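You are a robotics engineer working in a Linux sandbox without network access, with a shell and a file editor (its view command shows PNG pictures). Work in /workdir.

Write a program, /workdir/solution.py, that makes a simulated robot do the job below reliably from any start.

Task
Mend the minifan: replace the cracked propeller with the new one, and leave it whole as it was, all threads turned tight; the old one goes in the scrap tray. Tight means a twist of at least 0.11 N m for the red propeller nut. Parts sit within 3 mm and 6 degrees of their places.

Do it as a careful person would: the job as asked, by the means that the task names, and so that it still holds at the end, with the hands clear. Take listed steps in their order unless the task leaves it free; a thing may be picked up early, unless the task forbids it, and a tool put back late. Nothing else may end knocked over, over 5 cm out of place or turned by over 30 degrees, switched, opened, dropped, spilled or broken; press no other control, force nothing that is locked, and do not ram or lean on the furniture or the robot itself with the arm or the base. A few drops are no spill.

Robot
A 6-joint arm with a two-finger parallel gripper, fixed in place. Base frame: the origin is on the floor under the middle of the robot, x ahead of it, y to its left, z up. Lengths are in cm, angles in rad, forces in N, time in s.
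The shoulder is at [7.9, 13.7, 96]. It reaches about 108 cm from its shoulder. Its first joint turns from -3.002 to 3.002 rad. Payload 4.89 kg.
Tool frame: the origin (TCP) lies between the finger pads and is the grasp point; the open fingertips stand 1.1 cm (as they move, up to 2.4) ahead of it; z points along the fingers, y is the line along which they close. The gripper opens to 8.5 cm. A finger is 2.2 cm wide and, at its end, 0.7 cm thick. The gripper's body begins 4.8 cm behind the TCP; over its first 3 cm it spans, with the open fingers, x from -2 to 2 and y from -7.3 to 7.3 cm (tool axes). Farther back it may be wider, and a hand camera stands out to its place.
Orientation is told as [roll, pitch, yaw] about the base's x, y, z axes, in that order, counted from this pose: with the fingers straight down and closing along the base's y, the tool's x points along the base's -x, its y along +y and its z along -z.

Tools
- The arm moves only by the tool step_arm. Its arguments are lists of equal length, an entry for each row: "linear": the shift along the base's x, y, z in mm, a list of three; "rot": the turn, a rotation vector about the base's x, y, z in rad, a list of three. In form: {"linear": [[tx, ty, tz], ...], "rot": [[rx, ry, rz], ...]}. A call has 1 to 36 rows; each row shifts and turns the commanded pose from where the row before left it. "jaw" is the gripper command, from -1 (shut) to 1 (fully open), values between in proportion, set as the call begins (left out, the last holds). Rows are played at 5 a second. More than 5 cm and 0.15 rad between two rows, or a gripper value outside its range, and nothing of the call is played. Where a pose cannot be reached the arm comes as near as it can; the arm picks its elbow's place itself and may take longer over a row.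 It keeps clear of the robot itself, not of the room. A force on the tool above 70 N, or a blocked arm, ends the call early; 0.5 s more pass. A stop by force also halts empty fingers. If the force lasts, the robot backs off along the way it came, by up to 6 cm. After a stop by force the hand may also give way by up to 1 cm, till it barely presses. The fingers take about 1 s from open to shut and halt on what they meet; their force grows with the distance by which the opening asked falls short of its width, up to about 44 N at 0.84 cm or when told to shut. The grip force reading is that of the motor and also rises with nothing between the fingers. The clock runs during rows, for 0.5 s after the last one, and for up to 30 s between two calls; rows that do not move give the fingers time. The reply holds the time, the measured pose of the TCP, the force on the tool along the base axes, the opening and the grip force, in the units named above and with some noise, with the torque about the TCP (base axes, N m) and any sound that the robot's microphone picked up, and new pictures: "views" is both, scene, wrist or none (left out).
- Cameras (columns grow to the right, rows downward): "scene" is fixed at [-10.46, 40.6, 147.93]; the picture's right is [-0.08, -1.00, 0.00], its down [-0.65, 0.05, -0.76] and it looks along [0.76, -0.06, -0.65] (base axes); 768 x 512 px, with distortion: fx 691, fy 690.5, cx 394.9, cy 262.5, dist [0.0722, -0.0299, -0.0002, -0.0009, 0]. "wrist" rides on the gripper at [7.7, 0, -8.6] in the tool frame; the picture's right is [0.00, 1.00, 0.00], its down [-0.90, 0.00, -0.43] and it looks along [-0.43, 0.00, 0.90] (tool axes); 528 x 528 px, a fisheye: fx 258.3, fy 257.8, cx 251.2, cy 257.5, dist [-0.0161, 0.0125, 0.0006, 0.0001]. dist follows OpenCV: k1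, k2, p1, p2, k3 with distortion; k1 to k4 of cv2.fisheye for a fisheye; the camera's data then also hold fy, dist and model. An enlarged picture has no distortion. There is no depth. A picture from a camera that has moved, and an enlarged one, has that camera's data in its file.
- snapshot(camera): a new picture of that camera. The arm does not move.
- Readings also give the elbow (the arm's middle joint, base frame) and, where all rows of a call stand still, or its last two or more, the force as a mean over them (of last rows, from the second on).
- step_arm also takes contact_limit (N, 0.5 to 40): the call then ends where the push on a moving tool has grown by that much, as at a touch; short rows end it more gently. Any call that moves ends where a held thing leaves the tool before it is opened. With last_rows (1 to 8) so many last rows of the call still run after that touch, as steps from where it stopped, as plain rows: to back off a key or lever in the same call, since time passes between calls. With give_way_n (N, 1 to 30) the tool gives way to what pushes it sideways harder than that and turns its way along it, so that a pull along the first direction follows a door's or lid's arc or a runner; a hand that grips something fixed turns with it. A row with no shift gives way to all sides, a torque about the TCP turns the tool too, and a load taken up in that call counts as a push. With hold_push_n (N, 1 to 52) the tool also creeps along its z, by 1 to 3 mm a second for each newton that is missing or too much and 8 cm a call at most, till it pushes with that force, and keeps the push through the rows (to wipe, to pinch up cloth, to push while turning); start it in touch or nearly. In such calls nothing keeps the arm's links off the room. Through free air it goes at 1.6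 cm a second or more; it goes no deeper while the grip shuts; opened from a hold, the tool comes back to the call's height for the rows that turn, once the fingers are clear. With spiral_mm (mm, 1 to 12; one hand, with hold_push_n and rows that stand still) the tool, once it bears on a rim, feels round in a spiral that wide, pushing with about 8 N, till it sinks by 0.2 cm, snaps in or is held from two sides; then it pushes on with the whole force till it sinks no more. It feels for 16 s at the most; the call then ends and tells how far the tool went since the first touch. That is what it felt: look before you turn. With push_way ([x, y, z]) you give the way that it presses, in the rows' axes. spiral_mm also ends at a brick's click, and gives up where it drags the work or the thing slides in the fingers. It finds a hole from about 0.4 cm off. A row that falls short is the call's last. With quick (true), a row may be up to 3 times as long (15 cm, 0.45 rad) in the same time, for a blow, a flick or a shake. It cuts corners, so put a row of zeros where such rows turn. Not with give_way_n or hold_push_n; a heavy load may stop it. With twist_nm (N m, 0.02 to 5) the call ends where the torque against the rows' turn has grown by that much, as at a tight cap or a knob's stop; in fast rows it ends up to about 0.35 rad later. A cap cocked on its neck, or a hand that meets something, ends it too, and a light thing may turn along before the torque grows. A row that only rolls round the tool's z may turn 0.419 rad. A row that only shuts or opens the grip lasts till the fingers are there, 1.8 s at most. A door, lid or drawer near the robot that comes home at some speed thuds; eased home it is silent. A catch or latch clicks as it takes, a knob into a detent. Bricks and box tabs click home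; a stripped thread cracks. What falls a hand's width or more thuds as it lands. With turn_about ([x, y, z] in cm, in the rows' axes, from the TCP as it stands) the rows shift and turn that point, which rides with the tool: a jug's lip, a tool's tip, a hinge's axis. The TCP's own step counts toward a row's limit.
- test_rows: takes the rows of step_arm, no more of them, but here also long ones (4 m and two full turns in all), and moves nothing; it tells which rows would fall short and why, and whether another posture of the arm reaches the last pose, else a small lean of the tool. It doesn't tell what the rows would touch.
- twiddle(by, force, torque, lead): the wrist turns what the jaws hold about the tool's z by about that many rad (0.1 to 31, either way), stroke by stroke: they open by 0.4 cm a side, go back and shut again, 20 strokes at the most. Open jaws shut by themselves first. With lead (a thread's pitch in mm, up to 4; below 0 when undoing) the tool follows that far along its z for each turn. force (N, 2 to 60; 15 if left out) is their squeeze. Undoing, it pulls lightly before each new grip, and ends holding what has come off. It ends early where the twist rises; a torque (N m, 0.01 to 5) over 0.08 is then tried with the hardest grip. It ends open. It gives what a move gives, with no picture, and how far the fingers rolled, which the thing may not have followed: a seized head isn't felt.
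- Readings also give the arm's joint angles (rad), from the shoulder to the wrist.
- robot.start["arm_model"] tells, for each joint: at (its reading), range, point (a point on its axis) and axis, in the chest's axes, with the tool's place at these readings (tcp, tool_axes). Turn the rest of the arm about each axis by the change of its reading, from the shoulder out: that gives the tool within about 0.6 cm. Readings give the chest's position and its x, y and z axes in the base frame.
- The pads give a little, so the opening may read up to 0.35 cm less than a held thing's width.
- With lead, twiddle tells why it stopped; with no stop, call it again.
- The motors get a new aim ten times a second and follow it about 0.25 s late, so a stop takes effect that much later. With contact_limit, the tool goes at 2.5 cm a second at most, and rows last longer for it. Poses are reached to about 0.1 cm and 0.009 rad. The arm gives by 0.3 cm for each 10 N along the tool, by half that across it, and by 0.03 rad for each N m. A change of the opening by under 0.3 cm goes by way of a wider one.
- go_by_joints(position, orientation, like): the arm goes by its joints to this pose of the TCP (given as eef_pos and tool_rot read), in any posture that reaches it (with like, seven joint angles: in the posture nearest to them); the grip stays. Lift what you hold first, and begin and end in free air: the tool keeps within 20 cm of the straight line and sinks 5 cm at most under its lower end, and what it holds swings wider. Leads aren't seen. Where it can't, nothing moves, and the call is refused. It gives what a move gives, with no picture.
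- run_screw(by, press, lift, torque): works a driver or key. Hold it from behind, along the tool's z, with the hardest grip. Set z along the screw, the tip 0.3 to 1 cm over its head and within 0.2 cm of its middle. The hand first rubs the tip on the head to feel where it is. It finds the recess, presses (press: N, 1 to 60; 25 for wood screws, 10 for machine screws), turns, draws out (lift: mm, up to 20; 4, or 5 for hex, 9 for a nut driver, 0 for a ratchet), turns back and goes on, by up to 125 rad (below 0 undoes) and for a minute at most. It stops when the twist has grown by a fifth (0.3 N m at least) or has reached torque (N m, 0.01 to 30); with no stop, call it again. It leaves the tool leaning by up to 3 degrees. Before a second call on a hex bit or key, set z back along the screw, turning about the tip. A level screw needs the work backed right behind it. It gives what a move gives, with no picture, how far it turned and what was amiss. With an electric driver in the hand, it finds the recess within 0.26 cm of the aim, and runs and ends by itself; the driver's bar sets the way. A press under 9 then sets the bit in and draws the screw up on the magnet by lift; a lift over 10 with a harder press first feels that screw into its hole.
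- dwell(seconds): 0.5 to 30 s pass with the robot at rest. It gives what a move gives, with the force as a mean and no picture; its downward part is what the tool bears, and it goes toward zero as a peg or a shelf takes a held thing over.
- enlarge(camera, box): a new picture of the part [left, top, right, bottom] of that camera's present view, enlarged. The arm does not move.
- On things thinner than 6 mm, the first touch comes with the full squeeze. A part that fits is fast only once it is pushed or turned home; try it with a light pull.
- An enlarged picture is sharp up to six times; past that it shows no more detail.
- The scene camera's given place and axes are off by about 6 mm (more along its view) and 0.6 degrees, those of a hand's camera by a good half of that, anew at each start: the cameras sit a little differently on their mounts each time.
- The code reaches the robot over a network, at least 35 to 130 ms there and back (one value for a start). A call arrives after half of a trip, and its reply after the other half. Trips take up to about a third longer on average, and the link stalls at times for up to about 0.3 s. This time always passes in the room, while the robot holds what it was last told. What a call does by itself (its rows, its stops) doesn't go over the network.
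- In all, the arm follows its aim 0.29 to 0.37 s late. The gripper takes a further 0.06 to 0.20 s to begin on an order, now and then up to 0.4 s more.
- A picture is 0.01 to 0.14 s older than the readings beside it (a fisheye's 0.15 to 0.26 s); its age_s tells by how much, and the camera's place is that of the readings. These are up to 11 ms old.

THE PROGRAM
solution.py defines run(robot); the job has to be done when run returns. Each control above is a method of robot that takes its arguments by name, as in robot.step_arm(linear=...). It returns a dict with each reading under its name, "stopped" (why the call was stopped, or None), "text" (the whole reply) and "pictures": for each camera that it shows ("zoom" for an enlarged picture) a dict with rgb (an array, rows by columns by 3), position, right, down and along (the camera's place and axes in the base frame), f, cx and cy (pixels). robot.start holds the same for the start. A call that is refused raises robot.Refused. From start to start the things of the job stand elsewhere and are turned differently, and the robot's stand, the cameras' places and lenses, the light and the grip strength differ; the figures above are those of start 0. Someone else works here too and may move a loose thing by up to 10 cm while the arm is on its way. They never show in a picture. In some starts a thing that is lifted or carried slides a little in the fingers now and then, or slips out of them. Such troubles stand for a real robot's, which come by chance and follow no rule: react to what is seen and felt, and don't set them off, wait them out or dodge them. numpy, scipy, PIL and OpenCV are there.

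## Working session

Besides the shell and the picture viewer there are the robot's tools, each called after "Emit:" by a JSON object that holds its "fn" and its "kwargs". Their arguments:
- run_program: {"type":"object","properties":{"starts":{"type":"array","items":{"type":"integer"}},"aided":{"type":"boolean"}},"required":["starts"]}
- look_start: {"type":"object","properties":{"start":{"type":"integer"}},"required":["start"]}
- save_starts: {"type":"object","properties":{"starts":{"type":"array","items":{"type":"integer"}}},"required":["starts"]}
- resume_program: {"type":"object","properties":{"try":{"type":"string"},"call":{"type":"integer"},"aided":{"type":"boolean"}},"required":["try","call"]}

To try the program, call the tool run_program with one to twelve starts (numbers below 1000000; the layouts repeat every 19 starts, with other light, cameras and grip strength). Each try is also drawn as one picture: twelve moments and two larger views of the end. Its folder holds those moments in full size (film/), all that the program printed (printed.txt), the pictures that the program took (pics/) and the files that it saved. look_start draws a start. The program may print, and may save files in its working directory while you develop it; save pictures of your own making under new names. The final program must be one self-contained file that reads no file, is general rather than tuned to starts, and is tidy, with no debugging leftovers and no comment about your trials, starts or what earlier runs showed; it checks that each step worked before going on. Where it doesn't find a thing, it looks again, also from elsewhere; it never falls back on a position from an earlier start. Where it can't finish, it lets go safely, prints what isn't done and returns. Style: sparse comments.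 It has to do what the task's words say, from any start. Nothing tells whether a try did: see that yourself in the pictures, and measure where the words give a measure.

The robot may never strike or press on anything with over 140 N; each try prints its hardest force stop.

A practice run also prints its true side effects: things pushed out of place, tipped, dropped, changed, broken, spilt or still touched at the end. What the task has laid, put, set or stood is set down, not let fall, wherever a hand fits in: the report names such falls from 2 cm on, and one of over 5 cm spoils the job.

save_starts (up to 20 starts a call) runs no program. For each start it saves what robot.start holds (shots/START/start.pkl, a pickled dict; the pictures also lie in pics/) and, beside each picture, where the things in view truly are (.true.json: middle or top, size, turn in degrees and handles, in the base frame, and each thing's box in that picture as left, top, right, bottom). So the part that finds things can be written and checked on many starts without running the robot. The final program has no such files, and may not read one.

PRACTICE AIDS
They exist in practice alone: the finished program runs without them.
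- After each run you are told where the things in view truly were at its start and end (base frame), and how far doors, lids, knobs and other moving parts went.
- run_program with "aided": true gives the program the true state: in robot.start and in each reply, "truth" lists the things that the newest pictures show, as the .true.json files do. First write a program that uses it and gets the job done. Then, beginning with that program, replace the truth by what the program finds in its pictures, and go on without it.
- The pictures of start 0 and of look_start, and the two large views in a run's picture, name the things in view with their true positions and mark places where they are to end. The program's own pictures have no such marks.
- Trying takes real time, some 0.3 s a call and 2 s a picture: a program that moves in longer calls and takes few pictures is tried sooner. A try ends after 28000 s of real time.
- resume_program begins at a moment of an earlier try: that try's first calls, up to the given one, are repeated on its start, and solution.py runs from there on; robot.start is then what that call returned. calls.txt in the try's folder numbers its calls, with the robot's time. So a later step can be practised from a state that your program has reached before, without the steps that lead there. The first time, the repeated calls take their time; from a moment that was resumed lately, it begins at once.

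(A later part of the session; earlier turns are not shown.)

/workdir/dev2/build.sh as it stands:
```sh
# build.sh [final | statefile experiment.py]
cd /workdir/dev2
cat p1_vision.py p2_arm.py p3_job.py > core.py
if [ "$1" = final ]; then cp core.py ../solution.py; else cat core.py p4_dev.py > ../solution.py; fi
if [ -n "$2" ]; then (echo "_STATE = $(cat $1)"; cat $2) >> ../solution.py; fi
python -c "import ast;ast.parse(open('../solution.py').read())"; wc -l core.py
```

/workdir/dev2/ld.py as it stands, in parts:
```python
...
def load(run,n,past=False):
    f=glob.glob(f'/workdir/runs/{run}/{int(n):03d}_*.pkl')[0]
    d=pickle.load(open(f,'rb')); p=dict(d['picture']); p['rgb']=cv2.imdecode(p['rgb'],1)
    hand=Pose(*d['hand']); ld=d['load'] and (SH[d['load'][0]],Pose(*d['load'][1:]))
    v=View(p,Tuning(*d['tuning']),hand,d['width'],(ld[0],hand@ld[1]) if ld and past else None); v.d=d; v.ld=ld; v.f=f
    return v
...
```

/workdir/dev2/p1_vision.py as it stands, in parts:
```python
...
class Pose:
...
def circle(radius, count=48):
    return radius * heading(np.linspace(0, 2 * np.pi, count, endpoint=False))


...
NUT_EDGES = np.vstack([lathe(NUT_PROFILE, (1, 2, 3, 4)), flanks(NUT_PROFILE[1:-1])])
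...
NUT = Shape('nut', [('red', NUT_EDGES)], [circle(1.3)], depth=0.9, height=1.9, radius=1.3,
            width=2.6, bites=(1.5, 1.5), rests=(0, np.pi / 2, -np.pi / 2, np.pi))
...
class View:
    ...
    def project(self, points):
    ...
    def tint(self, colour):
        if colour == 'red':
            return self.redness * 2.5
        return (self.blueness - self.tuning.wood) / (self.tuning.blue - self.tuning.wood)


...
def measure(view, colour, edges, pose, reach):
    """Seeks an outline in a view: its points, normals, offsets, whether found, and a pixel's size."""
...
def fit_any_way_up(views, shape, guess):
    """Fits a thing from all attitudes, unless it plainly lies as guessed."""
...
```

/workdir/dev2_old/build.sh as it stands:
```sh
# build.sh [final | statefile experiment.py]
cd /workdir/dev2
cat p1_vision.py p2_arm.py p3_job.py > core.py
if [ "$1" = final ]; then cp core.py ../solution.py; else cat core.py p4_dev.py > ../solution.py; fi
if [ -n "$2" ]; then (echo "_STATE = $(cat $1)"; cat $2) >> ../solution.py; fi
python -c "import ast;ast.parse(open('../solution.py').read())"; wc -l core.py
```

```bash
cd /workdir/dev2; cat p3_job.py | head -420
```

```text
# ---------------------------------------------------------------- the job

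SEATS = {GUARD: 3.2, NUT: 1.0, OLD: -0.9, NEW: -0.9}     # heights of the parts' tops over the shaft's tip
THREAD, PITCH = 0.6, 0.1
PIVOTS = 10.4           # the knobs of the fan's stand are this far from its axis
TRAY_FLOOR = 0.4
STROKE = 2.8            # the hand rolls this far to either side
LEANS = (-0.6, 0.95)    # the hand can lean this far about the fingers' line before it meets the board
TIGHT = 0.2             # N m; the task asks for 0.11 at least
PRESS = 10              # N; keeps the fan from turning along with the nut
WIDE = 8.5
ATTEMPTS = 10           # in a row without getting further


def opening_for(shape):
    return shape.width + 1.6


def grip_on(shape, bite, tip=0.0):
    """The hand's pose in the frame of a thing that it holds, tipped about the fingers' line."""
    return Pose(-UP * bite) @ tipped(tip) @ Pose(UP * (finger_reach(shape.width) - max(abs(tip) - LEANS[1], 0)))


def best_rest(shape, in_hand):
    """The best tilt at which the hand can lay a thing down (inf for none), and the hand's lean for it."""
    angle = np.arctan2(in_hand.axis[0], in_hand.axis[2])
    for rest in shape.rests:
        if LEANS[0] - 0.1 < wrap(rest - angle) < LEANS[1] + 0.1:
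            return abs(rest), np.clip(wrap(rest - angle), *LEANS)
    return np.inf, np.clip(-angle, *LEANS)


class Job:
    def __init__(self, robot):
        self.robot, self.arm = robot, Arm(robot)
        self.tuning = Tuning(np.zeros(6))
        self.first_view = View(robot.start['pictures']['wrist'], self.tuning, self.arm.pose)
        self.poses = {}                 # where the things lie, as far as known
        self.placed = set()             # the parts that are where they are to end
        self.misses = []                # the hand's poses in the grasps that have just failed
        self.load = self.in_hand = None
        self.board = self.halves = self.clutter = self.fan = self.blades = None

    # ------------------------------------------------------------ seeing

    def look(self, place=None, radius=np.inf, past_load=True):
        """A wrist picture, enlarged around a place where that much fits in."""
        hand, first = self.arm.pose, self.first_view
        point = first.hand(hand.local(hand.place if place is None else place))
        half = max(44, first.picture['f'] * (radius + 1) / np.linalg.norm(point - first.camera.place))
        if half > 150:
            picture = self.robot.snapshot(camera='wrist')['pictures']['wrist']
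        else:
            middle = np.clip(first.project(point), half, len(first.light) - half)
            box = [int(edge) for edge in (*(middle - half), *(middle + half))]
            picture = self.robot.enlarge(camera='wrist', box=box)['pictures']['zoom']
        load = (self.load, hand @ self.in_hand) if self.load and past_load else None
        return View(picture, self.tuning, hand, self.arm.width, load)

    def over(self, place, height, turn=0.0, lean=0.0):
        """The hand's pose over a place, turned from its easiest yaw and leaning about the fingers' line."""
        return Pose.of(flat(place) + UP * height, self.arm.bearing(place) + turn) @ tipped(lean)

    def knob_guesses(self):
        """Places that look like the guard's knob: in the scene camera's picture, then all around."""
        height = self.first_view.hand.place[2]
        view = View(self.robot.snapshot(camera='scene')['pictures']['scene'], Tuning(np.zeros(6)))
        for bearing in (0.0, 0.9, 0.0, -0.9, None):
            guesses = candidates([view], GUARD, self.arm.pivot + [25, 0, 0], 100, np.arange(45, height, 3), 12)
            fits = ranked(fit([view], GUARD, guess, STANDING, 1.0) for guess in guesses)
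            yield from (pose.place for pose, support in fits[:2] if support > 0.3)
            if bearing is not None:
                self.arm.move(self.over(self.arm.pivot + 55 * heading(bearing), height), rest=3)
                view = self.look()

    def find_guard(self):
        """Finds the guard from above; gives its pose and the last picture."""
        for guess in self.knob_guesses():
            height, views = max(self.first_view.hand.place[2], guess[2] + 20), []
            self.arm.shift(UP * (height - self.arm.aim.place[2]), jaw=jaw(WIDE))
            out = heading(self.arm.bearing(guess))
            for offset in (12 * np.cross(out, UP) - 8 * out, -3 * out):
                self.arm.move(self.over(guess + offset, height), rest=3)
                views.append(self.look())
            for pose in candidates(views, GUARD, guess, 18, np.arange(guess[2] - 15, height - 5)):
                pose, support = fit(views, GUARD, pose, STANDING, 1.0)
                if support > 0.55:
                    return pose, views[-1]
        raise Mishap('the fan is not found')

    def survey(self):
        guard, overview = self.find_guard()
        knob = guard.place
        around = np.array([circle(radius) for radius in (14, 17, 20)]) + knob - UP * (SEATS[GUARD] + FAN.height)
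        self.tuning.wood = np.nanmedian(overview.sample(overview.blueness, around))
        self.tuning.blue = np.nanmedian(overview.sample(overview.blueness, circle(1)[None] + knob))
        views = []
        for rise, turn, lean in ((12, 0, 0), (4.5, 1.5, 0.4), (4.5, 1.5, -0.25), (4.5, 0, 0), (4.5, -1.5, -0.25),
                                 (4.5, -1.5, 0.4)):
            self.arm.move(self.over(knob, knob[2] + rise, turn, lean), rest=4)
            views.append(self.look(knob, KNOB.radius))
            knob = fit(views[-1:], KNOB, Pose(knob), LYING, 1.5)[0].place
        knob, quality = calibrate(views, knob)
        if quality < 0.6:
            self.tuning.mount = np.zeros(6)
            raise Mishap('the pictures of the knob do not agree')
        self.fan = knob - UP * SEATS[GUARD]
        self.poses = {shape: Pose(self.fan + UP * SEATS[shape]) for shape in (GUARD, NUT)}
        self.board, self.halves, self.clutter = find_board(overview, self.fan)
        for shape in (NEW, TRAY):
            pose, support = self.spot_on_board([overview], shape)
            if support > 0.55:
                self.poses[shape] = pose

    def guesses(self, views, shape, heights):
        """Upright poses near the board that look like a thing, with its bottom at some heights over it."""
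        found = candidates(views, shape, self.board.place, self.halves[0] + 15,
                           self.board.place[2] + shape.height + np.array(heights), 5)
        margin = 0 if shape is TRAY else 12
        return [pose for pose in found if abs(self.board.local(pose.place)[1]) < self.halves[1] + margin][:3]

    def spot_on_board(self, views, shape):
        fits = [fit(views, shape, guess, LYING, 1.2) for guess in self.guesses(views, shape, [0])]
        return ranked([*fits, (None, 0)])[0]

    def close_views(self, shape, pose):
        views = []
        for turn in (-0.7, 0.7):
            self.travel(self.over(pose.place, max(self.ceiling, pose(shape.points)[:, 2].max() + 6), turn))
            views.append(self.look(pose.place, shape.radius + 2))
        return views

    def inspect(self, shape, guess):
        """Fits a thing's whole pose to two close views."""
        views = self.close_views(shape, guess)
        pose, support = fit_any_way_up(views, shape, guess)
        rest = min(np.abs(shape.rests), key=lambda tilt: abs(tilt - pose.tilt))
        resting = fit(views, shape, shape.rolled(pose, pose.yaw, rest * unit(pose.lean)), STANDING, 0.6)
        return resting if abs(rest - pose.tilt) < 0.4 and resting[1] > support - 0.08 else (pose, support)

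    def tell_ends(self, pose):
        """Looks for the nut's hole, since its outline does not tell top from bottom."""
        bearing = self.arm.bearing(pose.place)
        end = max(pose, NUT.flipped(pose), key=lambda end: end.axis @ (3 * UP - heading(bearing)))
        x, y, _ = 0.05 * heading(bearing) - end.axis
        place = end.place + 0.7 * (self.ceiling - end.place[2]) * end.axis
        self.travel(Pose.of(flat(place) + UP * self.ceiling, np.arctan2(y, x)), WIDE)
        return NUT.flipped(end) if shows_hole(self.look(end.place, NUT.radius), end) else end

    def sweep(self):
        """Looks from several places along the board; gives the views so far from the second on."""
        views, height = [], max(self.ceiling, self.fan[2] + 16)
        self.lift(max(height - self.arm.aim.place[2], 0))
        stations = self.board(np.outer([-0.6, -0.2, 0.2, 0.6], [self.halves[0], 0, 0]))
        for station in sorted(stations, key=lambda place: span(place, self.arm.aim.place)):
            self.travel(self.over(station - 3 * heading(self.arm.bearing(station)), height), WIDE)
            views.append(self.look())
            if len(views) > 1:
                yield views

    def search(self, shape):
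        tried = []
        for views in self.sweep():
            fan, support = self.spot_on_board(views, FAN)
            if support > 0.4:
                self.move_fan(fan.place, 0 if shape is FAN else 0.6)
            if shape in (FAN, TRAY):
                pose, support = self.spot_on_board(views, shape)
                if support > 0.5:
                    return pose
                continue
            tops = self.fan[2] + shape.height + np.arange(-7.5, 2, 1.5)
            guesses = [*self.guesses(views, shape, [-1, 0.5, 2]),
                       *candidates(views, shape, self.fan, PIVOTS + shape.radius, tops, 2)]
            for guess, support in ranked(fit_any_way_up(views, shape, guess) for guess in guesses):
                if support > 0.4 and all(span(guess.place, place) > 1.5 for place in tried):
                    tried.append(guess.place)
                    pose, support = self.inspect(shape, guess)
                    if support > 0.58:
                        return self.tell_ends(pose) if shape is NUT else pose
        raise Mishap(f'the {shape.name} is not found')

    def pose_of(self, shape):
        if shape not in self.poses:
            self.poses[shape] = self.search(shape)
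        return self.poses[shape]

    def confirm(self, shape):
        """Looks from here whether a thing is still where it was, and refines its pose."""
        pose = self.poses.pop(shape)
        pose, support = fit([self.look(pose(-UP * shape.depth), shape.radius + 0.3)], shape, pose, LYING, 1.0)
        if support < 0.5:
            raise Mishap(f'the {shape.name} is not where it was')
        self.poses[shape] = pose
        return pose

    def move_fan(self, place, noise):
        """Takes note of a new place of the fan and of what is on its shaft."""
        shift = flat(place - self.fan)
        if np.linalg.norm(shift) > noise:
            self.poses = {shape: pose.shifted(shift * self.on_shaft(pose)) for shape, pose in self.poses.items()}
            self.fan = self.fan + shift

    def confirm_fan(self):
        for _ in range(2):
            self.travel(self.over(self.fan, self.ceiling), WIDE)
            pose, support = fit([self.look()], FAN, Pose(self.fan), LYING, 1.2)
            if support > 0.35:
                return self.move_fan(pose.place, 0.15)
            self.search(FAN)
        raise Mishap('the fan is not seen well')

    def on_shaft(self, pose):
        return span(pose.place, self.fan) < 0.8 and pose.tilt < 0.3 and pose.place[2] > self.fan[2] - 2

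    # ------------------------------------------------------------ finding room

    @property
    def ceiling(self):
        """The height at which the hand and its load pass over everything."""
        top = max([self.fan[2] + SEATS[NUT], *(pose(shape.points)[:, 2].max() for shape, pose in self.poses.items())])
        hang = -(self.in_hand(self.load.points) @ self.arm.aim.turn[2]).min() if self.load else 0
        return max(self.fan[2] + 7.3, top + max(hang + 0.8, 3.9))

    def posts(self, besides):
        """The things around as upright posts: the middle of the top and a radius."""
        pivots = np.outer([-1, 1], self.board.turn[:, 0]) * (PIVOTS - 0.6)
        groups = [(circle(8.2, 72) + self.fan - UP * 0.6, 0.35), (pivots + self.fan - UP, 1.2), ([self.fan], 0.4),
                  ([self.fan - UP * 3.6], 2.7), ([self.fan - UP * 9.7], 7.5)]
        for shape, pose in self.poses.items():
            if shape is not besides:
                groups += [(pose(shape.points), 0.2), ([pose(-UP * shape.height)], 0.6 * shape.radius)]
        return np.vstack([np.c_[places, np.full(len(places), radius)] for places, radius in groups])

    def clearance(self, hand, shape, posts):
        """The hand's least distance, on its way in, from the posts, the board and whatever stands behind it."""
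        balls = hand_balls(opening_for(shape))
        balls = np.vstack([balls + [0, 0, back, 0] for back in (0, 1.5, 3)])
        centres, radii = hand(balls[:, :3]), balls[:, 3]
        offsets = centres[:, None] - posts[:, :3]
        aside = np.maximum(span(offsets, 0) - posts[:, 3], 0)
        _, across, up = self.board.local(centres).T
        behind = self.halves[1] + 4 + 0.3 * up + across * np.sign(self.board.local(self.arm.pivot)[1])
        floor = np.where(radii > 1, up, np.inf)
        return np.min([np.hypot(aside, np.maximum(offsets[..., 2], 0)).min(1), behind, floor] - radii)

    def easiest(self, shape, hands, costs):
        """Of several poses, the one where the hand has room, is within reach, and is least rolled and tilted."""
        posts = self.posts(shape)
        room = np.array([min(self.clearance(hand, shape, posts), 1.2) for hand in hands])
        slack = np.array([self.arm.slack(hand(UP * 3), hand.axis) for hand in hands])
        roll = np.abs([wrap(hand.yaw - self.arm.bearing(hand.place)) for hand in hands])
        costs = (np.array(costs) - room - 15 * np.minimum(np.minimum(room, slack), 0) + 0.25 * roll + 9 * (roll > 2.6)
                 + 1.5 * np.square([hand.tilt for hand in hands]))
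        best = np.argmin(costs)
        if min(room[best], slack[best]) < -0.6:
            raise Mishap(f'the hand cannot get at the {shape.name}')
        return hands[best]

    def turns_about(self, pose):
        bearing = self.arm.bearing(pose.place)
        return [Pose.of(pose.place, bearing + turn, pose.lean) for turn in np.arange(-16, 16) * np.pi / 16]

    def hand_on(self, shape, pose):
        """The best way to take a thing as it lies."""
        hands, costs = [], []
        for end, bite in zip((pose, shape.flipped(pose)), shape.bites):
            for tip in (0, -0.3, 0.3, -0.45, 0.45, -0.6, 0.6, 0.8, 0.95, -1.3, 1.3, -1.6, 1.6):
                depth = bite - 0.9 * abs(np.sin(tip))
                for hand in [turn @ grip_on(shape, depth, tip) for turn in self.turns_about(end)]:
                    rest, _ = best_rest(shape, hand.inverse() @ pose)
                    if depth > 0.28 and hand.tilt < 1.1 and rest < np.inf:
                        misses = sum(span(hand.place, miss.place) < 1.5 and np.sum(hand.turn * miss.turn) > 2.7
                                     for miss in self.misses)
                        hands.append(hand)
                        costs.append(min(1.5 * tip ** 2, 1.4) + 0.6 * (tip != 0) + 3 * rest + 3 * misses)
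        if not hands:
            raise Mishap(f'the {shape.name} lies so that it cannot be taken')
        return self.easiest(shape, hands, costs)

    def hand_for(self, spot):
        """The hand's pose that lays the load on a spot; on its side, it is laid with its top toward the arm."""
        lean = tipped(best_rest(self.load, self.in_hand)[1])
        points = (lean @ self.in_hand)(self.load.points)
        grip = lean.shifted(-flat(points.mean(0)) - UP * points[:, 2].min())
        hands, out = [turn @ grip for turn in self.turns_about(Pose(spot))], heading(self.arm.bearing(spot))
        return self.easiest(self.load, hands, [3 * max((hand @ self.in_hand).axis @ out, -0.3) for hand in hands])

    def room_at(self, shape, spots):
        """How clear of the board's edge and of other things a thing is at some spots."""
        posts = np.vstack([self.posts(shape), np.c_[self.clutter, np.zeros(len(self.clutter))], [*self.fan, PIVOTS]])
        needed = np.maximum(shape.radius, np.where(posts[:, 2] > self.board.place[2] + 7, 4.5, 3))
        return np.min([np.min(self.halves - np.abs(self.board.local(spots)[:, :2]), 1) - 2 - 0.35 * shape.radius,
                       np.min(span(spots[:, None], posts[:, :3]) - posts[:, 3] - needed, 1),
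                       self.arm.slack(flat(spots) + UP * (self.fan[2] + 7.3)) + 0.5], 0)

    def free_spot(self, shape):
        spots = ground(self.board.place, self.halves[0], 0.7, self.board.place[2]).reshape(-1, 3)
        spots = spots[np.abs(self.board.local(spots)[:, 1]) < self.halves[1]]
        room = self.room_at(shape, spots)
        if room.max() < -1:
            raise Mishap(f'there is no room for the {shape.name}')
        return spots[np.argmax(np.minimum(room, 4) - 0.02 * span(spots, self.arm.aim.place))]

    # ------------------------------------------------------------ handling

    def check_load(self):
        if self.load and self.arm.width < self.load.width - 0.9:
            shape, self.load = self.load, None
            raise Mishap(f'the {shape.name} slipped out of the fingers')

    def go(self, goal, step=4.5, **options):
        """Moves the hand; tells whether it came there without a touch."""
        arrived = self.arm.move(goal, step, **options)
        self.check_load()
        if not arrived and 'contact_limit' not in options:
            raise Mishap('the arm was stopped on its way')
        return arrived

    def lift(self, height, step=4.5, **options):
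        return self.go(self.arm.aim.shifted(UP * height), step, **options)

    def travel(self, goal, opening=None):
        """Goes over the top of everything to a pose and comes to rest there."""
        options = {} if self.load or opening is None else {'jaw': jaw(opening)}
        height = max(self.ceiling, goal.place[2])
        if span(goal.place, self.arm.aim.place) > 1:
            if self.arm.aim.place[2] < self.ceiling - 0.3:
                self.lift(self.ceiling - self.arm.aim.place[2])
            if goal.place[2] < height - 0.3:
                self.go(goal.shifted(UP * (height - goal.place[2])), rest=1, **options)
        if goal.place[2] > self.ceiling - 0.3:
            self.go(goal, rest=3, **options)
        elif not self.go(goal, rest=3, contact_limit=10, **options):
            self.lift(2)
            raise Mishap('the hand met something on its way down')

    def grasp(self, shape):
        for _ in range(3):
            pose = self.pose_of(shape)
            hand = self.hand_on(shape, pose)
            self.misses.append(hand)
            self.travel(hand @ Pose(UP * 3), opening_for(shape))
            if span(self.confirm(shape).place, pose.place) < 0.7:
                break
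        seen = self.poses.pop(shape)
        hand = hand.shifted(seen.place - pose.place)
        self.go(hand @ Pose(UP * 2.2))
        if not self.go(hand, 0.5, contact_limit=6) and hand.local(self.arm.pose.place)[2] > 0.25:
            self.go(hand @ Pose(UP * 3))
            raise Mishap(f'the fingers met something over the {shape.name}')
        self.arm.grip(0)
        self.load, self.in_hand = shape, self.arm.pose.inverse() @ seen
        self.in_hand.place[1] = 0
        if abs(self.arm.width - shape.width) > 0.4:
            self.release()
            del self.poses[shape]
            raise Mishap(f'the fingers missed the {shape.name}')
        self.misses = []

    def check_slide(self):
        """Looks at the load and takes note if it has swung or slid in the fingers."""
        hand = self.arm.pose
        known = hand @ self.in_hand
        view = self.look(known.place, self.load.radius, past_load=False)
        swings = [hand @ Pose(self.in_hand.place) @ tipped(angle) @ Pose(np.zeros(3), self.in_hand.turn)
                  for angle in (0, -0.3, 0.3, -0.6, 0.6)]
        slid, support = fit([view], self.load, known, SLID, 0.8, hand.turn)
        swung, better = ranked(fit([view], self.load, swing, SWUNG, 0.8, hand.turn) for swing in swings)[0]
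        if self.load is not NUT and better > max(support + 0.08, 0.6) and swung.axis @ known.axis < np.cos(0.08):
            self.in_hand = hand.inverse() @ swung
        elif support > 0.5 and np.linalg.norm(slid.place - known.place) > 0.15:
            self.in_hand = hand.inverse() @ slid

    def release(self):
        shape, self.load = self.load, None
        self.poses[shape] = self.arm.pose @ self.in_hand
        self.arm.grip(opening_for(shape))
        self.go(self.arm.aim @ Pose(UP * 3), rest=3)

    def pull_is_resisted(self):
        """Pulls lightly at the load; comes back if it holds."""
        start = self.arm.aim
        resisted = not self.lift(0.6, 0.1, rest=2, contact_limit=3)
        if resisted:
            self.go(start)
        return resisted

    def regrip_nut(self, roll, height):
        """Takes the nut on the shaft anew, with the hand rolled that far and the nut's top at that height."""
        hand = Pose.of(flat(self.fan) + UP * height, self.arm.aim.yaw) @ grip_on(NUT, NUT.bites[0])
        self.arm.grip(opening_for(NUT))
        self.arm.move(hand)
        self.arm.roll_to(roll)
        self.arm.grip(0)
        self.in_hand = Pose(UP * (height - self.arm.pose.place[2]))
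        self.check_load()

    def unscrew(self):
        top = self.arm.pose(self.in_hand.place)
        self.move_fan(top, 0)
        for stroke in range(12):
            self.regrip_nut(-STROKE, top[2] + min(stroke * PITCH * STROKE / np.pi, THREAD))
            loosened = 0 if stroke else 1.0
            if loosened:
                self.arm.spin(loosened, 0.08, press=PRESS)
            self.arm.spin(2 * STROKE - loosened, 0.4, PITCH)
            if not self.pull_is_resisted():
                return
        self.release()
        raise Mishap('the nut does not come off')

    def fetch(self, shape):
        """Takes a thing and lifts it clear."""
        self.grasp(shape)
        pose = self.arm.pose @ self.in_hand
        points = pose(shape.points)
        overlap = PIVOTS + 1 - np.min(span(points, self.fan), initial=np.inf, where=points[:, 2] < self.fan[2])
```

```bash
cd /workdir/dev2; cat p3_job.py | tail -n +421
```

```text
        if self.on_shaft(pose):
            if shape is NUT:
                self.unscrew()
            self.lift(4.2 if shape.period else 1.6, 0.6)
        elif overlap > 0 and span(pose.place, self.fan) > FAN.radius:
            self.lift(0.6)
            self.go(self.arm.aim.shifted(overlap * unit(flat(pose.place - self.fan)) + UP * min(overlap, 2)), 1)
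        self.lift(max(self.ceiling - self.arm.aim.place[2], 0), 3)

    def set_down(self, spot, anyhow=False):
        """Lowers the load till it bears on something, and lets go unless that is in the way."""
        self.travel(self.hand_for(spot).shifted(UP * 3.5))
        self.check_slide()
        shape, hand = self.load, self.hand_for(spot)
        self.go(hand.shifted(UP * 3.2))
        touched = not (self.go(hand.shifted(UP * 0.8), 0.5, contact_limit=5) and self.lift(-3, 0.2, contact_limit=4))
        if not touched or not anyhow and self.arm.pose.place[2] > hand.place[2] + 1 + 0.1 * shape.radius:
            self.clutter = np.vstack([self.clutter, spot])
            raise Mishap(f'the {shape.name} did not come to stand where it should')
        self.release()
        self.poses[shape] = hand @ self.in_hand
        self.confirm(shape)

    def put_aside(self, shape):
        pose = self.pose_of(shape)
        if pose.tilt > 0.15 or self.room_at(shape, pose.place[None])[0] < -2:
            self.fetch(shape)
            self.set_down(self.free_spot(shape))

    def bring_to_fan(self, shape, turn=0.0):
        """Holds a part just over the fan, on its axis."""
        self.fetch(shape)
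        self.require_upright()
        across = heading(self.arm.bearing(self.fan) + np.pi / 2)
        across *= np.sign(across @ (self.arm.aim.place - self.fan) + 1e-6)
        self.travel(self.over(self.fan + across * (FAN.radius + shape.radius + 1), self.ceiling))
        fan, support = fit([self.look()], FAN, Pose(self.fan), LYING, 1.2)
        if support < 0.3 or span(fan.place, self.fan) > 0.6:
            raise Mishap('the fan is not where it was')
        top = self.fan + UP * (shape.height + (1.7 if shape is GUARD else 1.2))
        for last in (False, True):
            yaw = self.arm.bearing(self.fan) + self.in_hand.yaw + turn
            if shape is NEW:
                yaw += wrap(self.blades - yaw, shape.period)
            hand = Pose.of(top, yaw) @ self.in_hand.inverse()
            self.travel(hand)
            if not last:
                self.check_slide()
                self.require_upright()
        return hand

    def require_upright(self):
        if self.in_hand.tilt > 0.06:
            raise Mishap(f'the {self.load.name} hangs askew in the fingers')

    def gap(self):
        """How far the load is over its seat."""
        return self.arm.pose(self.in_hand.place)[2] - self.fan[2] - SEATS[self.load]

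    def lower(self, hand, gap, step, force):
        """Lowers the load along the axis to that gap; tells whether it touched on the way."""
        drop = hand(self.in_hand.place)[2] - self.fan[2] - SEATS[self.load] - gap
        return not self.go(hand.shifted(-UP * drop), step, contact_limit=force)

    def feel_for_shaft(self):
        self.arm.follow([self.arm.aim] * 3, hold_push_n=6, spiral_mm=4)
        self.check_load()

    def confirm_seated(self, shape, leeway):
        """Checks from two sides that a part sits upright on the fan's axis at its height."""
        seat = Pose.of(self.fan + UP * SEATS[shape], self.poses.pop(shape).yaw)
        pose, support = self.inspect(shape, seat)
        self.confirm_fan()
        if support > 0.5:
            self.poses[shape] = pose
        if (support < 0.5 or pose.tilt > 0.1 or span(pose.place, self.fan) > 0.35
                or abs(pose.place[2] - seat.place[2]) > leeway):
            raise Mishap(f'the {shape.name} is not on its seat')
        self.placed.add(shape)

    # ------------------------------------------------------------ the steps

    def nut_at_hand(self):
        """Whether the nut is seen, and has not fallen in among the blades."""
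        try:
            pose = self.pose_of(NUT)
        except Mishap:
            return False
        return self.on_shaft(pose) or span(pose.place, self.fan) > FAN.radius or pose.place[2] < self.fan[2] - 6

    def rescue_nut(self):
        if span(self.pose_of(NEW).place, self.fan) < FAN.radius:
            self.placed.discard(NEW)
            self.put_aside(NEW)
        self.put_aside(NUT)

    def uncover_old(self):
        self.put_aside(GUARD)
        if self.nut_at_hand():
            self.put_aside(NUT)
        self.confirm_fan()
        view, seat = self.look(self.fan, OLD.radius), self.fan + UP * SEATS[OLD]
        self.poses[OLD], _ = ranked(fit([view], OLD, Pose.of(seat, yaw), LYING, 1.0) for yaw in OLD.yaws(0.2))[0]
        self.blades = self.poses[OLD].yaw

    def scrap_old(self):
        tray = self.pose_of(TRAY).place
        self.fetch(OLD)
        self.travel(self.over(tray + 4 * heading(self.arm.bearing(tray)), self.ceiling))
        self.set_down(flat(self.confirm(TRAY).place) + UP * (self.board.place[2] + TRAY_FLOOR))
        self.placed.add(OLD)

    def mount_new(self):
        hand = self.bring_to_fan(NEW)
        touched = self.lower(hand, -0.8, 0.3, 6)
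        if self.gap() > 0.7:
            self.feel_for_shaft()
            touched = self.lower(self.arm.aim, -0.8, 0.3, 8)
        if not touched or self.gap() > 0.7:
            raise Mishap('the new propeller does not slide onto the shaft')
        self.release()
        self.confirm_seated(NEW, 0.3)

    def start_nut(self):
        hand = self.bring_to_fan(NUT, STROKE)
        self.lower(hand, -0.3, 0.1, 3)
        for feel in (False, True):
            if feel:
                self.lift(-1.2, 0.1, contact_limit=3)
                self.arm.spin(2 * STROKE, 0.14, about=self.arm.aim @ self.in_hand)
                self.feel_for_shaft()
            self.arm.spin(-2 * STROKE, 0.14, about=self.arm.aim @ self.in_hand, hold_push_n=4, twist_nm=0.12)
            if self.pull_is_resisted():
                self.release()
                self.poses[NUT] = Pose(self.fan + UP * (SEATS[NUT] + THREAD - PITCH))
                return self.move_fan(self.confirm(NUT).place, 0)
        raise Mishap('the nut does not catch the thread')

    def snug(self):
        """Turns on in small steps while the twist grows; tells whether the nut got tight."""
        twists = [0, 0]
        self.arm.shift(-UP * GIVE * PRESS)
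        while self.arm.reading['joint angles'][6] < STROKE + 0.1 and np.median(twists[-3:]) < TIGHT:
            if len(twists) > 30 or len(twists) > 9 and np.mean(twists[-4:]) < 0.06:
                break
            self.arm.spin(-0.03, 0.1)
            twists.append(self.arm.twist)
        self.arm.shift(UP * GIVE * PRESS)
        return np.median(twists[-3:]) >= TIGHT

    def tighten_nut(self):
        self.grasp(NUT)
        for _ in range(12):
            self.regrip_nut(STROKE, self.fan[2] + SEATS[NUT] + 0.15)
            if not self.arm.spin(-2 * STROKE, 0.2, PITCH, PRESS, twist_nm=0.09) and self.snug():
                self.release()
                return self.confirm_seated(NUT, 0.3)
        self.release()
        raise Mishap('the nut does not get tight')

    def mount_guard(self):
        hand = self.bring_to_fan(GUARD)
        self.lower(hand, -0.6, 0.15, 12)
        if self.gap() > 0.7:
            raise Mishap('the guard does not go onto the fan')
        self.release()
        self.confirm_seated(GUARD, 0.25)

    def free_hand(self):
        if self.load:
            self.set_down(self.free_spot(self.load), anyhow=True)

    def mend(self):
        """Does what is left of the job."""
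        self.free_hand()
        if self.board is None:
            self.survey()
        if self.blades is None:
            self.uncover_old()
        if OLD not in self.placed:
            self.scrap_old()
        if not self.nut_at_hand():
            self.rescue_nut()
        if NEW not in self.placed:
            self.pose_of(NEW)
            self.confirm_fan()
            self.mount_new()
        if NUT not in self.placed:
            self.start_nut()
            self.tighten_nut()
        if GUARD not in self.placed:
            self.mount_guard()

    def withdraw(self):
        """Sets down what the hand still holds, at worst right below, and takes the hand away."""
        self.persist(self.free_hand)
        if self.load:
            self.lift(self.board.place[2] - self.arm.aim.place[2], 0.4, contact_limit=4)
            self.release()
        if self.board is not None:
            self.travel(self.over(self.fan - 15 * heading(self.arm.bearing(self.fan)), self.ceiling + 12), WIDE)

    def persist(self, action):
        """Repeats an action till it goes through, or gets no further."""
        failures = []
        while failures.count(len(self.placed)) < ATTEMPTS:
            try:
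                return action()
            except (Mishap, self.robot.Refused) as mishap:
                print(f'Trying again: {mishap}.')
                failures.append(len(self.placed))


def run(robot):
    job = Job(robot)
    job.persist(job.mend)
    job.persist(job.withdraw)
    aims = {OLD: 'the cracked propeller is not in the scrap tray', NEW: 'the new propeller is not on',
            NUT: 'the nut is not tight', GUARD: 'the guard is not on'}
    undone = [words for shape, words in aims.items() if shape not in job.placed]
    print(f"Not done: {'; '.join(undone)}." if undone else 'The minifan is mended.')
```

```bash
cd /workdir/dev2; cat ld.py; cat u14.py; cat x_drop.py; cat x3.py; cat x4.py; cat pv.py; ls ../runs; diff /tmp/core_before.py core.py
```

```text
import pickle,glob,cv2,numpy as np,time
from core import *
SH={x.name:x for x in (GUARD,NUT,OLD,NEW,TRAY,FAN,KNOB)}
N={'guard':'small wire guard','nut':'red propeller nut','cracked propeller':'cracked propeller','new propeller':'new propeller','fan':'desk minifan','scrap tray':'scrap tray'}
def load(run,n,past=False):
    f=glob.glob(f'/workdir/runs/{run}/{int(n):03d}_*.pkl')[0]
    d=pickle.load(open(f,'rb')); p=dict(d['picture']); p['rgb']=cv2.imdecode(p['rgb'],1)
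    hand=Pose(*d['hand']); ld=d['load'] and (SH[d['load'][0]],Pose(*d['load'][1:]))
    v=View(p,Tuning(*d['tuning']),hand,d['width'],(ld[0],hand@ld[1]) if ld and past else None); v.d=d; v.ld=ld; v.f=f
    return v
def true(v,shape):
    t=v.d['truth'].get(N[shape.name])
    if t is None: return None,None
    y=np.radians(t['yaw']+45); c=np.r_[t['centre'][:2],t['foot_top_z'][1]]
    if shape.period: c=c-turned(UP*y)@[-.07,-.37,0]
    return Pose.of(c,y),t['tilt']
def r(x,n=2): return str(np.round(np.asarray(x,float),n).tolist()).replace(' ','')
def draw(v,items,size=528):
    im=v.picture['rgb'][...,::-1].copy(); s=size/im.shape[1]; im=cv2.resize(im,(size,int(im.shape[0]*s)))
    for sh,p,c in items:
        for x,y in v.project(p(sh.points)): 
            if abs(x)<3000 and abs(y)<3000: cv2.circle(im,(int(x*s),int(y*s)),1,c,-1)
    return im
from ld import *
T=[('020_start9',g,[61.3,62.3,81.2],[-.82,-.57,0]) for g in ((13,14),(19,20),(25,26),(31,32),(37,38),(43,44),(4,5))]
T+=[('019_start9',(39,40),[60.9,63,81.2],[-.92,-.39,0]),('018_start9',(8,9),[72.6,42.4,74.2],[-.85,.53,0]),('018_start9',(13,14),[72.6,42.4,74.2],[-.85,.53,0]),('018_start9',(22,23),[72.6,42.6,74.2],[-.92,-.38,0]),('018_start9',(31,32),[73.6,42.5,73.85],[0,0,1]),('016_start6',(31,32),[74.18,40.84,73.85],[0,0,1]),('016_start11',(15,16),[83.45,39,74.25],[0,0,1]),('016_start9',(33,34),[61.85,67.55,84.05],[0,0,1])]
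for run,g,c,a in T:
    vs=[load(run,n) for n in g]; t=time.time()
    p,q=fit_any_way_up(vs,NUT,Pose(np.array(c)+[.3,-.2,1.2]))
    print(run,g,'err',r(p(-UP*.95)-c),'angle %.0f'%np.degrees(np.arccos(np.clip(p.axis@unit(np.array(a,float)),-1,1))),'q %.2f'%q,'%.1fs'%(time.time()-t))

def _truth(job, shape, tag):
    t = job.robot.snapshot(camera='wrist').get('truth', []) 
    if not any(x['name'] == _N[shape.name] for x in t): t = job.robot.snapshot(camera='scene').get('truth', [])
    U, V = np.array([1, -1, 0]) / 2 ** .5, np.array([1, 1, 0]) / 2 ** .5
    print('##', tag, [(x['name'], 'uv', _r([(x['centre'] - job.fan) @ U, (x['centre'] - job.fan) @ V], 1), x.get('centre'), x.get('tilt'), x.get('yaw')) for x in t if x['name'] in (_N[shape.name], 'desk minifan')])
def _drop(job, shape, u, v, lean=0.0, height=None, turn=0.0):
    print('######## DROP', shape.name, u, v, lean, height)
    def get():
        job.free_hand(); job.fetch(shape); job.require_upright(); return True
    if not job.persist(get): return False
    U, V = np.array([1, -1, 0]) / 2 ** .5, np.array([1, 1, 0]) / 2 ** .5
    job.travel(job.over(job.fan + u * U + v * V, height or job.ceiling, turn, lean))
    job.arm.grip(shape.width + 1.0); job.arm.follow([job.arm.aim] * 12); job.load = None
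    _truth(job, shape, 'landed')
    def back():
        job.free_hand(); job.put_aside(shape); return True
    ok = job.persist(back)
    _truth(job, shape, 'recovered' if ok else 'FAILED')
    return ok

def _truth(job, shape, tag):
    t = job.robot.snapshot(camera='wrist').get('truth', []) 
    if not any(x['name'] == _N[shape.name] for x in t): t = job.robot.snapshot(camera='scene').get('truth', [])
    U, V = np.array([1, -1, 0]) / 2 ** .5, np.array([1, 1, 0]) / 2 ** .5
    print('##', tag, [(x['name'], 'uv', _r([(x['centre'] - job.fan) @ U, (x['centre'] - job.fan) @ V], 1), x.get('centre'), x.get('tilt'), x.get('yaw')) for x in t if x['name'] in (_N[shape.name], 'desk minifan')])
def _drop(job, shape, u, v, lean=0.0, height=None, turn=0.0):
    print('######## DROP', shape.name, u, v, lean, height)
    def get():
        job.free_hand(); job.fetch(shape); job.require_upright(); return True
    if not job.persist(get): return False
    U, V = np.array([1, -1, 0]) / 2 ** .5, np.array([1, 1, 0]) / 2 ** .5
    job.travel(job.over(job.fan + u * U + v * V, height or job.ceiling, turn, lean))
    job.arm.grip(shape.width + 1.0); job.arm.follow([job.arm.aim] * 12); job.load = None
    _truth(job, shape, 'landed')
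    def back():
        job.free_hand(); job.put_aside(shape); return True
    ok = job.persist(back)
    _truth(job, shape, 'recovered' if ok else 'FAILED')
    return ok
def _turn(job, shape, rests):
    keep = shape.rests; shape.rests = rests
    try:
        job.fetch(shape); job.set_down(job.free_spot(shape))
    except Mishap as m: print('## mishap', m)
    shape.rests = keep
    _truth(job, shape, 'laid %s' % (rests,))
    p = job.poses.get(shape)
    if p is not None:
        for turn in (0, 1.57, -1.57, 2.6):
            job.travel(job.over(p.place, p.place[2] + 6, turn), WIDE); job.look(p.place, shape.radius + 2)
        job.inspect(shape, p)
def _experiment(job):
    _turn(job, NUT, (np.pi / 2, -np.pi / 2))
    _turn(job, NUT, (np.pi,))
    _turn(job, NUT, (np.pi / 2, -np.pi / 2))
    _turn(job, NUT, (0,))

def _truth(job, shape, tag):
    t = job.robot.snapshot(camera='wrist').get('truth', []) 
    if not any(x['name'] == _N[shape.name] for x in t): t = job.robot.snapshot(camera='scene').get('truth', [])
    U, V = np.array([1, -1, 0]) / 2 ** .5, np.array([1, 1, 0]) / 2 ** .5
    print('##', tag, [(x['name'], 'uv', _r([(x['centre'] - job.fan) @ U, (x['centre'] - job.fan) @ V], 1), x.get('centre'), x.get('tilt'), x.get('yaw')) for x in t if x['name'] in (_N[shape.name], 'desk minifan')])
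def _drop(job, shape, u, v, lean=0.0, height=None, turn=0.0):
    print('######## DROP', shape.name, u, v, lean, height)
    def get():
        job.free_hand(); job.fetch(shape); job.require_upright(); return True
    if not job.persist(get): return False
    U, V = np.array([1, -1, 0]) / 2 ** .5, np.array([1, 1, 0]) / 2 ** .5
    job.travel(job.over(job.fan + u * U + v * V, height or job.ceiling, turn, lean))
    job.arm.grip(shape.width + 1.0); job.arm.follow([job.arm.aim] * 12); job.load = None
    _truth(job, shape, 'landed')
    def back():
        job.free_hand(); job.put_aside(shape); return True
    ok = job.persist(back)
    _truth(job, shape, 'recovered' if ok else 'FAILED')
    return ok
def _in_cage(job, u, v, h=None):
    U, V = np.array([1, -1, 0]) / 2 ** .5, np.array([1, 1, 0]) / 2 ** .5
    print('######## CAGE', u, v, h)
    def get():
        job.free_hand(); job.fetch(NUT); job.require_upright(); return True
    if not job.persist(get): return False
    job.travel(job.over(job.fan + u * U + v * V, h or job.ceiling))
    job.arm.grip(3.6); job.arm.follow([job.arm.aim] * 12); job.load = None
    _truth(job, NUT, 'landed')
    def back():
        job.free_hand()
        if not job.nut_at_hand(): job.rescue_nut()
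        job.put_aside(NUT)
        if job.poses[NUT].tilt > 0.15: raise Mishap('not upright yet')
        return True
    ok = job.persist(back)
    _truth(job, NUT, 'recovered' if ok else 'FAILED')
    return ok
def _experiment(job):
    global ATTEMPTS
    ATTEMPTS = 6
    for u, v, h in ((3.5, -1, None), (-4, 3, None), (1, 0.5, 88), (6, 3, None), (0, -5, None)):
        if not _in_cage(job, u, v, h): break
import sys,pickle,glob,cv2,numpy as np
run,cols,size=sys.argv[1],int(sys.argv[2]),int(sys.argv[3]); ims=[]
for n in sys.argv[4:]:
    f=glob.glob(f'/workdir/runs/{run}/{int(n):03d}_*.pkl')[0]
    i=cv2.resize(cv2.imdecode(pickle.load(open(f,'rb'))['picture']['rgb'],1)[...,::-1],(size,size),interpolation=cv2.INTER_AREA)
    cv2.putText(i,f.split('/')[-1][:-4],(3,14),0,.45,(0,255,255)); ims.append(i)
while len(ims)%cols: ims.append(ims[0]*0)
cv2.imwrite('/tmp/m1.png',np.vstack([np.hstack(ims[k:k+cols]) for k in range(0,len(ims),cols)]))
002_start0
003_start0
004_start0
005_start0
006_start0
007_start0
008_start0
009_start0
010_start1
010_start2
011_start10
011_start3
012_start4
013_start5
014_start5
015_start5
016_start11
016_start12
016_start6
016_start7
016_start8
016_start9
017_start9
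018_start9
019_start9
020_start9
106,108c106,118
< def sheet(outline, shares):
<     """The edges of a thin sheet with a clockwise outline."""
<     steps = np.diff(outline, axis=0)
---
> def flanks(profile, step=0.13, count=19):
>     """The edges down the sides of a round part, which is taken to be faceted."""
>     out, edges = circle(1, count), []
>     for (r, z), (dr, dz) in zip(profile, np.diff(profile, axis=0)):
>         faces = [unit(dr * UP - dz * out @ turned(UP * side * np.pi / count)) for side in (-1, 1)]
>         edges += [np.stack([(r + share * dr) * out + (z + share * dz) * UP, unit(dr * out + dz * UP), *faces], 1)
>                   for share in np.arange(0.5, np.hypot(dr, dz) / step) * step / np.hypot(dr, dz)]
>     return np.concatenate(edges)
> 
> 
> def sheet(border, shares):
>     """The edges of a thin sheet with a clockwise border."""
>     steps = np.diff(border, axis=0)
112c122
<     return np.stack([np.stack([outline[:-1] + share * steps, along, out / 1e3 + top, out / 1e3 - top], 1)
---
>     return np.stack([np.stack([border[:-1] + share * steps, along, out / 1e3 + top, out / 1e3 - top], 1)
167c177,178
< NUT_PROFILE = [(0, 0), (1.18, -0.17), (1.28, -0.58), (1.23, -1.9), (0, -1.9)]
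---
> NUT_PROFILE = [(0, 0), (0.67, 0), (1.17, -0.28), (1.3, -0.72), (1.25, -1.9), (0, -1.9)]
> NUT_EDGES = np.vstack([lathe(NUT_PROFILE, (1, 2, 3, 4)), flanks(NUT_PROFILE[1:-1])])
179c190
< NUT = Shape('nut', [('red', lathe(NUT_PROFILE, (1, 2, 3)))], [circle(1.3)], depth=0.8, height=1.9, radius=1.3,
---
> NUT = Shape('nut', [('red', NUT_EDGES)], [circle(1.3)], depth=0.9, height=1.9, radius=1.3,
286a298,303
> def outline(view, edges, pose):
>     """The edge points at which one face looks toward the camera and the other away."""
>     sight = edges[:, :1] - pose.local(view.camera.place)
>     return edges[np.prod(np.sum(edges[:, 2:] * sight, 2), 1) < 0]
> 
> 
288c305,306
<     """Seeks a model's outline in a view: its points, normals, offsets, whether found, and a pixel's size."""
---
>     """Seeks an outline in a view: its points, normals, offsets, whether found, and a pixel's size."""
>     edges = outline(view, edges, pose)
299,300c317
<     outline = np.sum(first * sight, 1) * np.sum(second * sight, 1) < 0
<     seen = outline & np.isfinite(tint[:, count:count + 7]).all(1)
---
>     seen = np.isfinite(tint[:, count:count + 7]).all(1)
340c357
<             matches.append(np.sum(match) / max(len(match), 0.2 * len(edges)))
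---
>             matches.append(np.sum(match) / max(len(match), 0.35 * len(outline(view, edges, pose))))
```

```bash
cd /workdir/dev2; sh build.sh; python u14.py; cat > u15.py <<'E'
from ld import *
T=[('020_start9',(13,14),[61.3,62.3,81.2],[-.82,-.57,0]),('018_start9',(8,9),[72.6,42.4,74.2],[-.85,.53,0]),('016_start6',(31,32),[74.18,40.84,73.85],[0,0,1]),('016_start9',(33,34),[61.85,67.55,84.05],[0,0,1])]
rows=[]
for run,g,c,a in T:
    vs=[load(run,n) for n in g]
    p,q=fit_any_way_up(vs,NUT,Pose(np.array(c)+[.3,-.2,1.2]))
    ims=[]
    for v in vs:
        im=cv2.resize(v.picture['rgb'][...,::-1],None,fx=1,fy=1); s=2
        m=v.project(np.array(c,float)); h=110
        x0,y0=int(m[0]-h),int(m[1]-h)
        M=np.float32([[s,0,-x0*s],[0,s,-y0*s]]); im=cv2.warpAffine(im,M,(2*h*s,2*h*s))
        t=cv2.warpAffine(np.uint8(np.clip(v.tint('red'),0,1)*255),M,(2*h*s,2*h*s)); t=cv2.cvtColor(t,cv2.COLOR_GRAY2BGR)
        pts,nr,off,found,px=measure(v,'red',NUT_EDGES,p,0.15)
        for (x,y),f,o in zip(v.project(pts),found,off): cv2.circle(t,(int((x-x0)*s),int((y-y0)*s)),2,(0,255,0) if f and abs(o)<.07+px else (0,0,255),-1)
        ims+=[im,t]
    rows.append(np.hstack(ims))
cv2.imwrite('/tmp/m1.png',np.vstack(rows))
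E
python u15.py
```

```text
1219 core.py
020_start9 (13, 14) err [0.03,0.08,0.26] angle 69 q 0.76 1.8s
020_start9 (19, 20) err [0.23,0.18,0.14] angle 177 q 0.75 1.6s
020_start9 (25, 26) err [0.06,0.06,0.26] angle 69 q 0.68 1.7s
020_start9 (31, 32) err [0.2,0.21,0.28] angle 158 q 0.73 1.7s
020_start9 (37, 38) err [0.05,0.09,0.3] angle 70 q 0.69 1.7s
020_start9 (43, 44) err [0.18,0.17,0.27] angle 178 q 0.75 1.7s
020_start9 (4, 5) err [0.25,0.2,0.25] angle 159 q 0.68 1.7s
019_start9 (39, 40) err [-0.02,0.04,0.13] angle 2 q 0.88 1.7s
018_start9 (8, 9) err [-0.01,-0.02,0.24] angle 2 q 0.93 1.5s
018_start9 (13, 14) err [0.01,-0.01,0.19] angle 0 q 0.93 1.7s
018_start9 (22, 23) err [-0.03,0.03,0.08] angle 0 q 0.76 1.5s
018_start9 (31, 32) err [-0.0,0.15,-0.1] angle 160 q 0.87 1.9s
016_start6 (31, 32) err [0.03,0.05,0.31] angle 12 q 0.82 1.7s
016_start11 (15, 16) err [-0.02,0.06,-0.31] angle 172 q 0.91 1.4s
016_start9 (33, 34) err [-0.07,-0.04,-0.26] angle 173 q 0.90 1.9s
```

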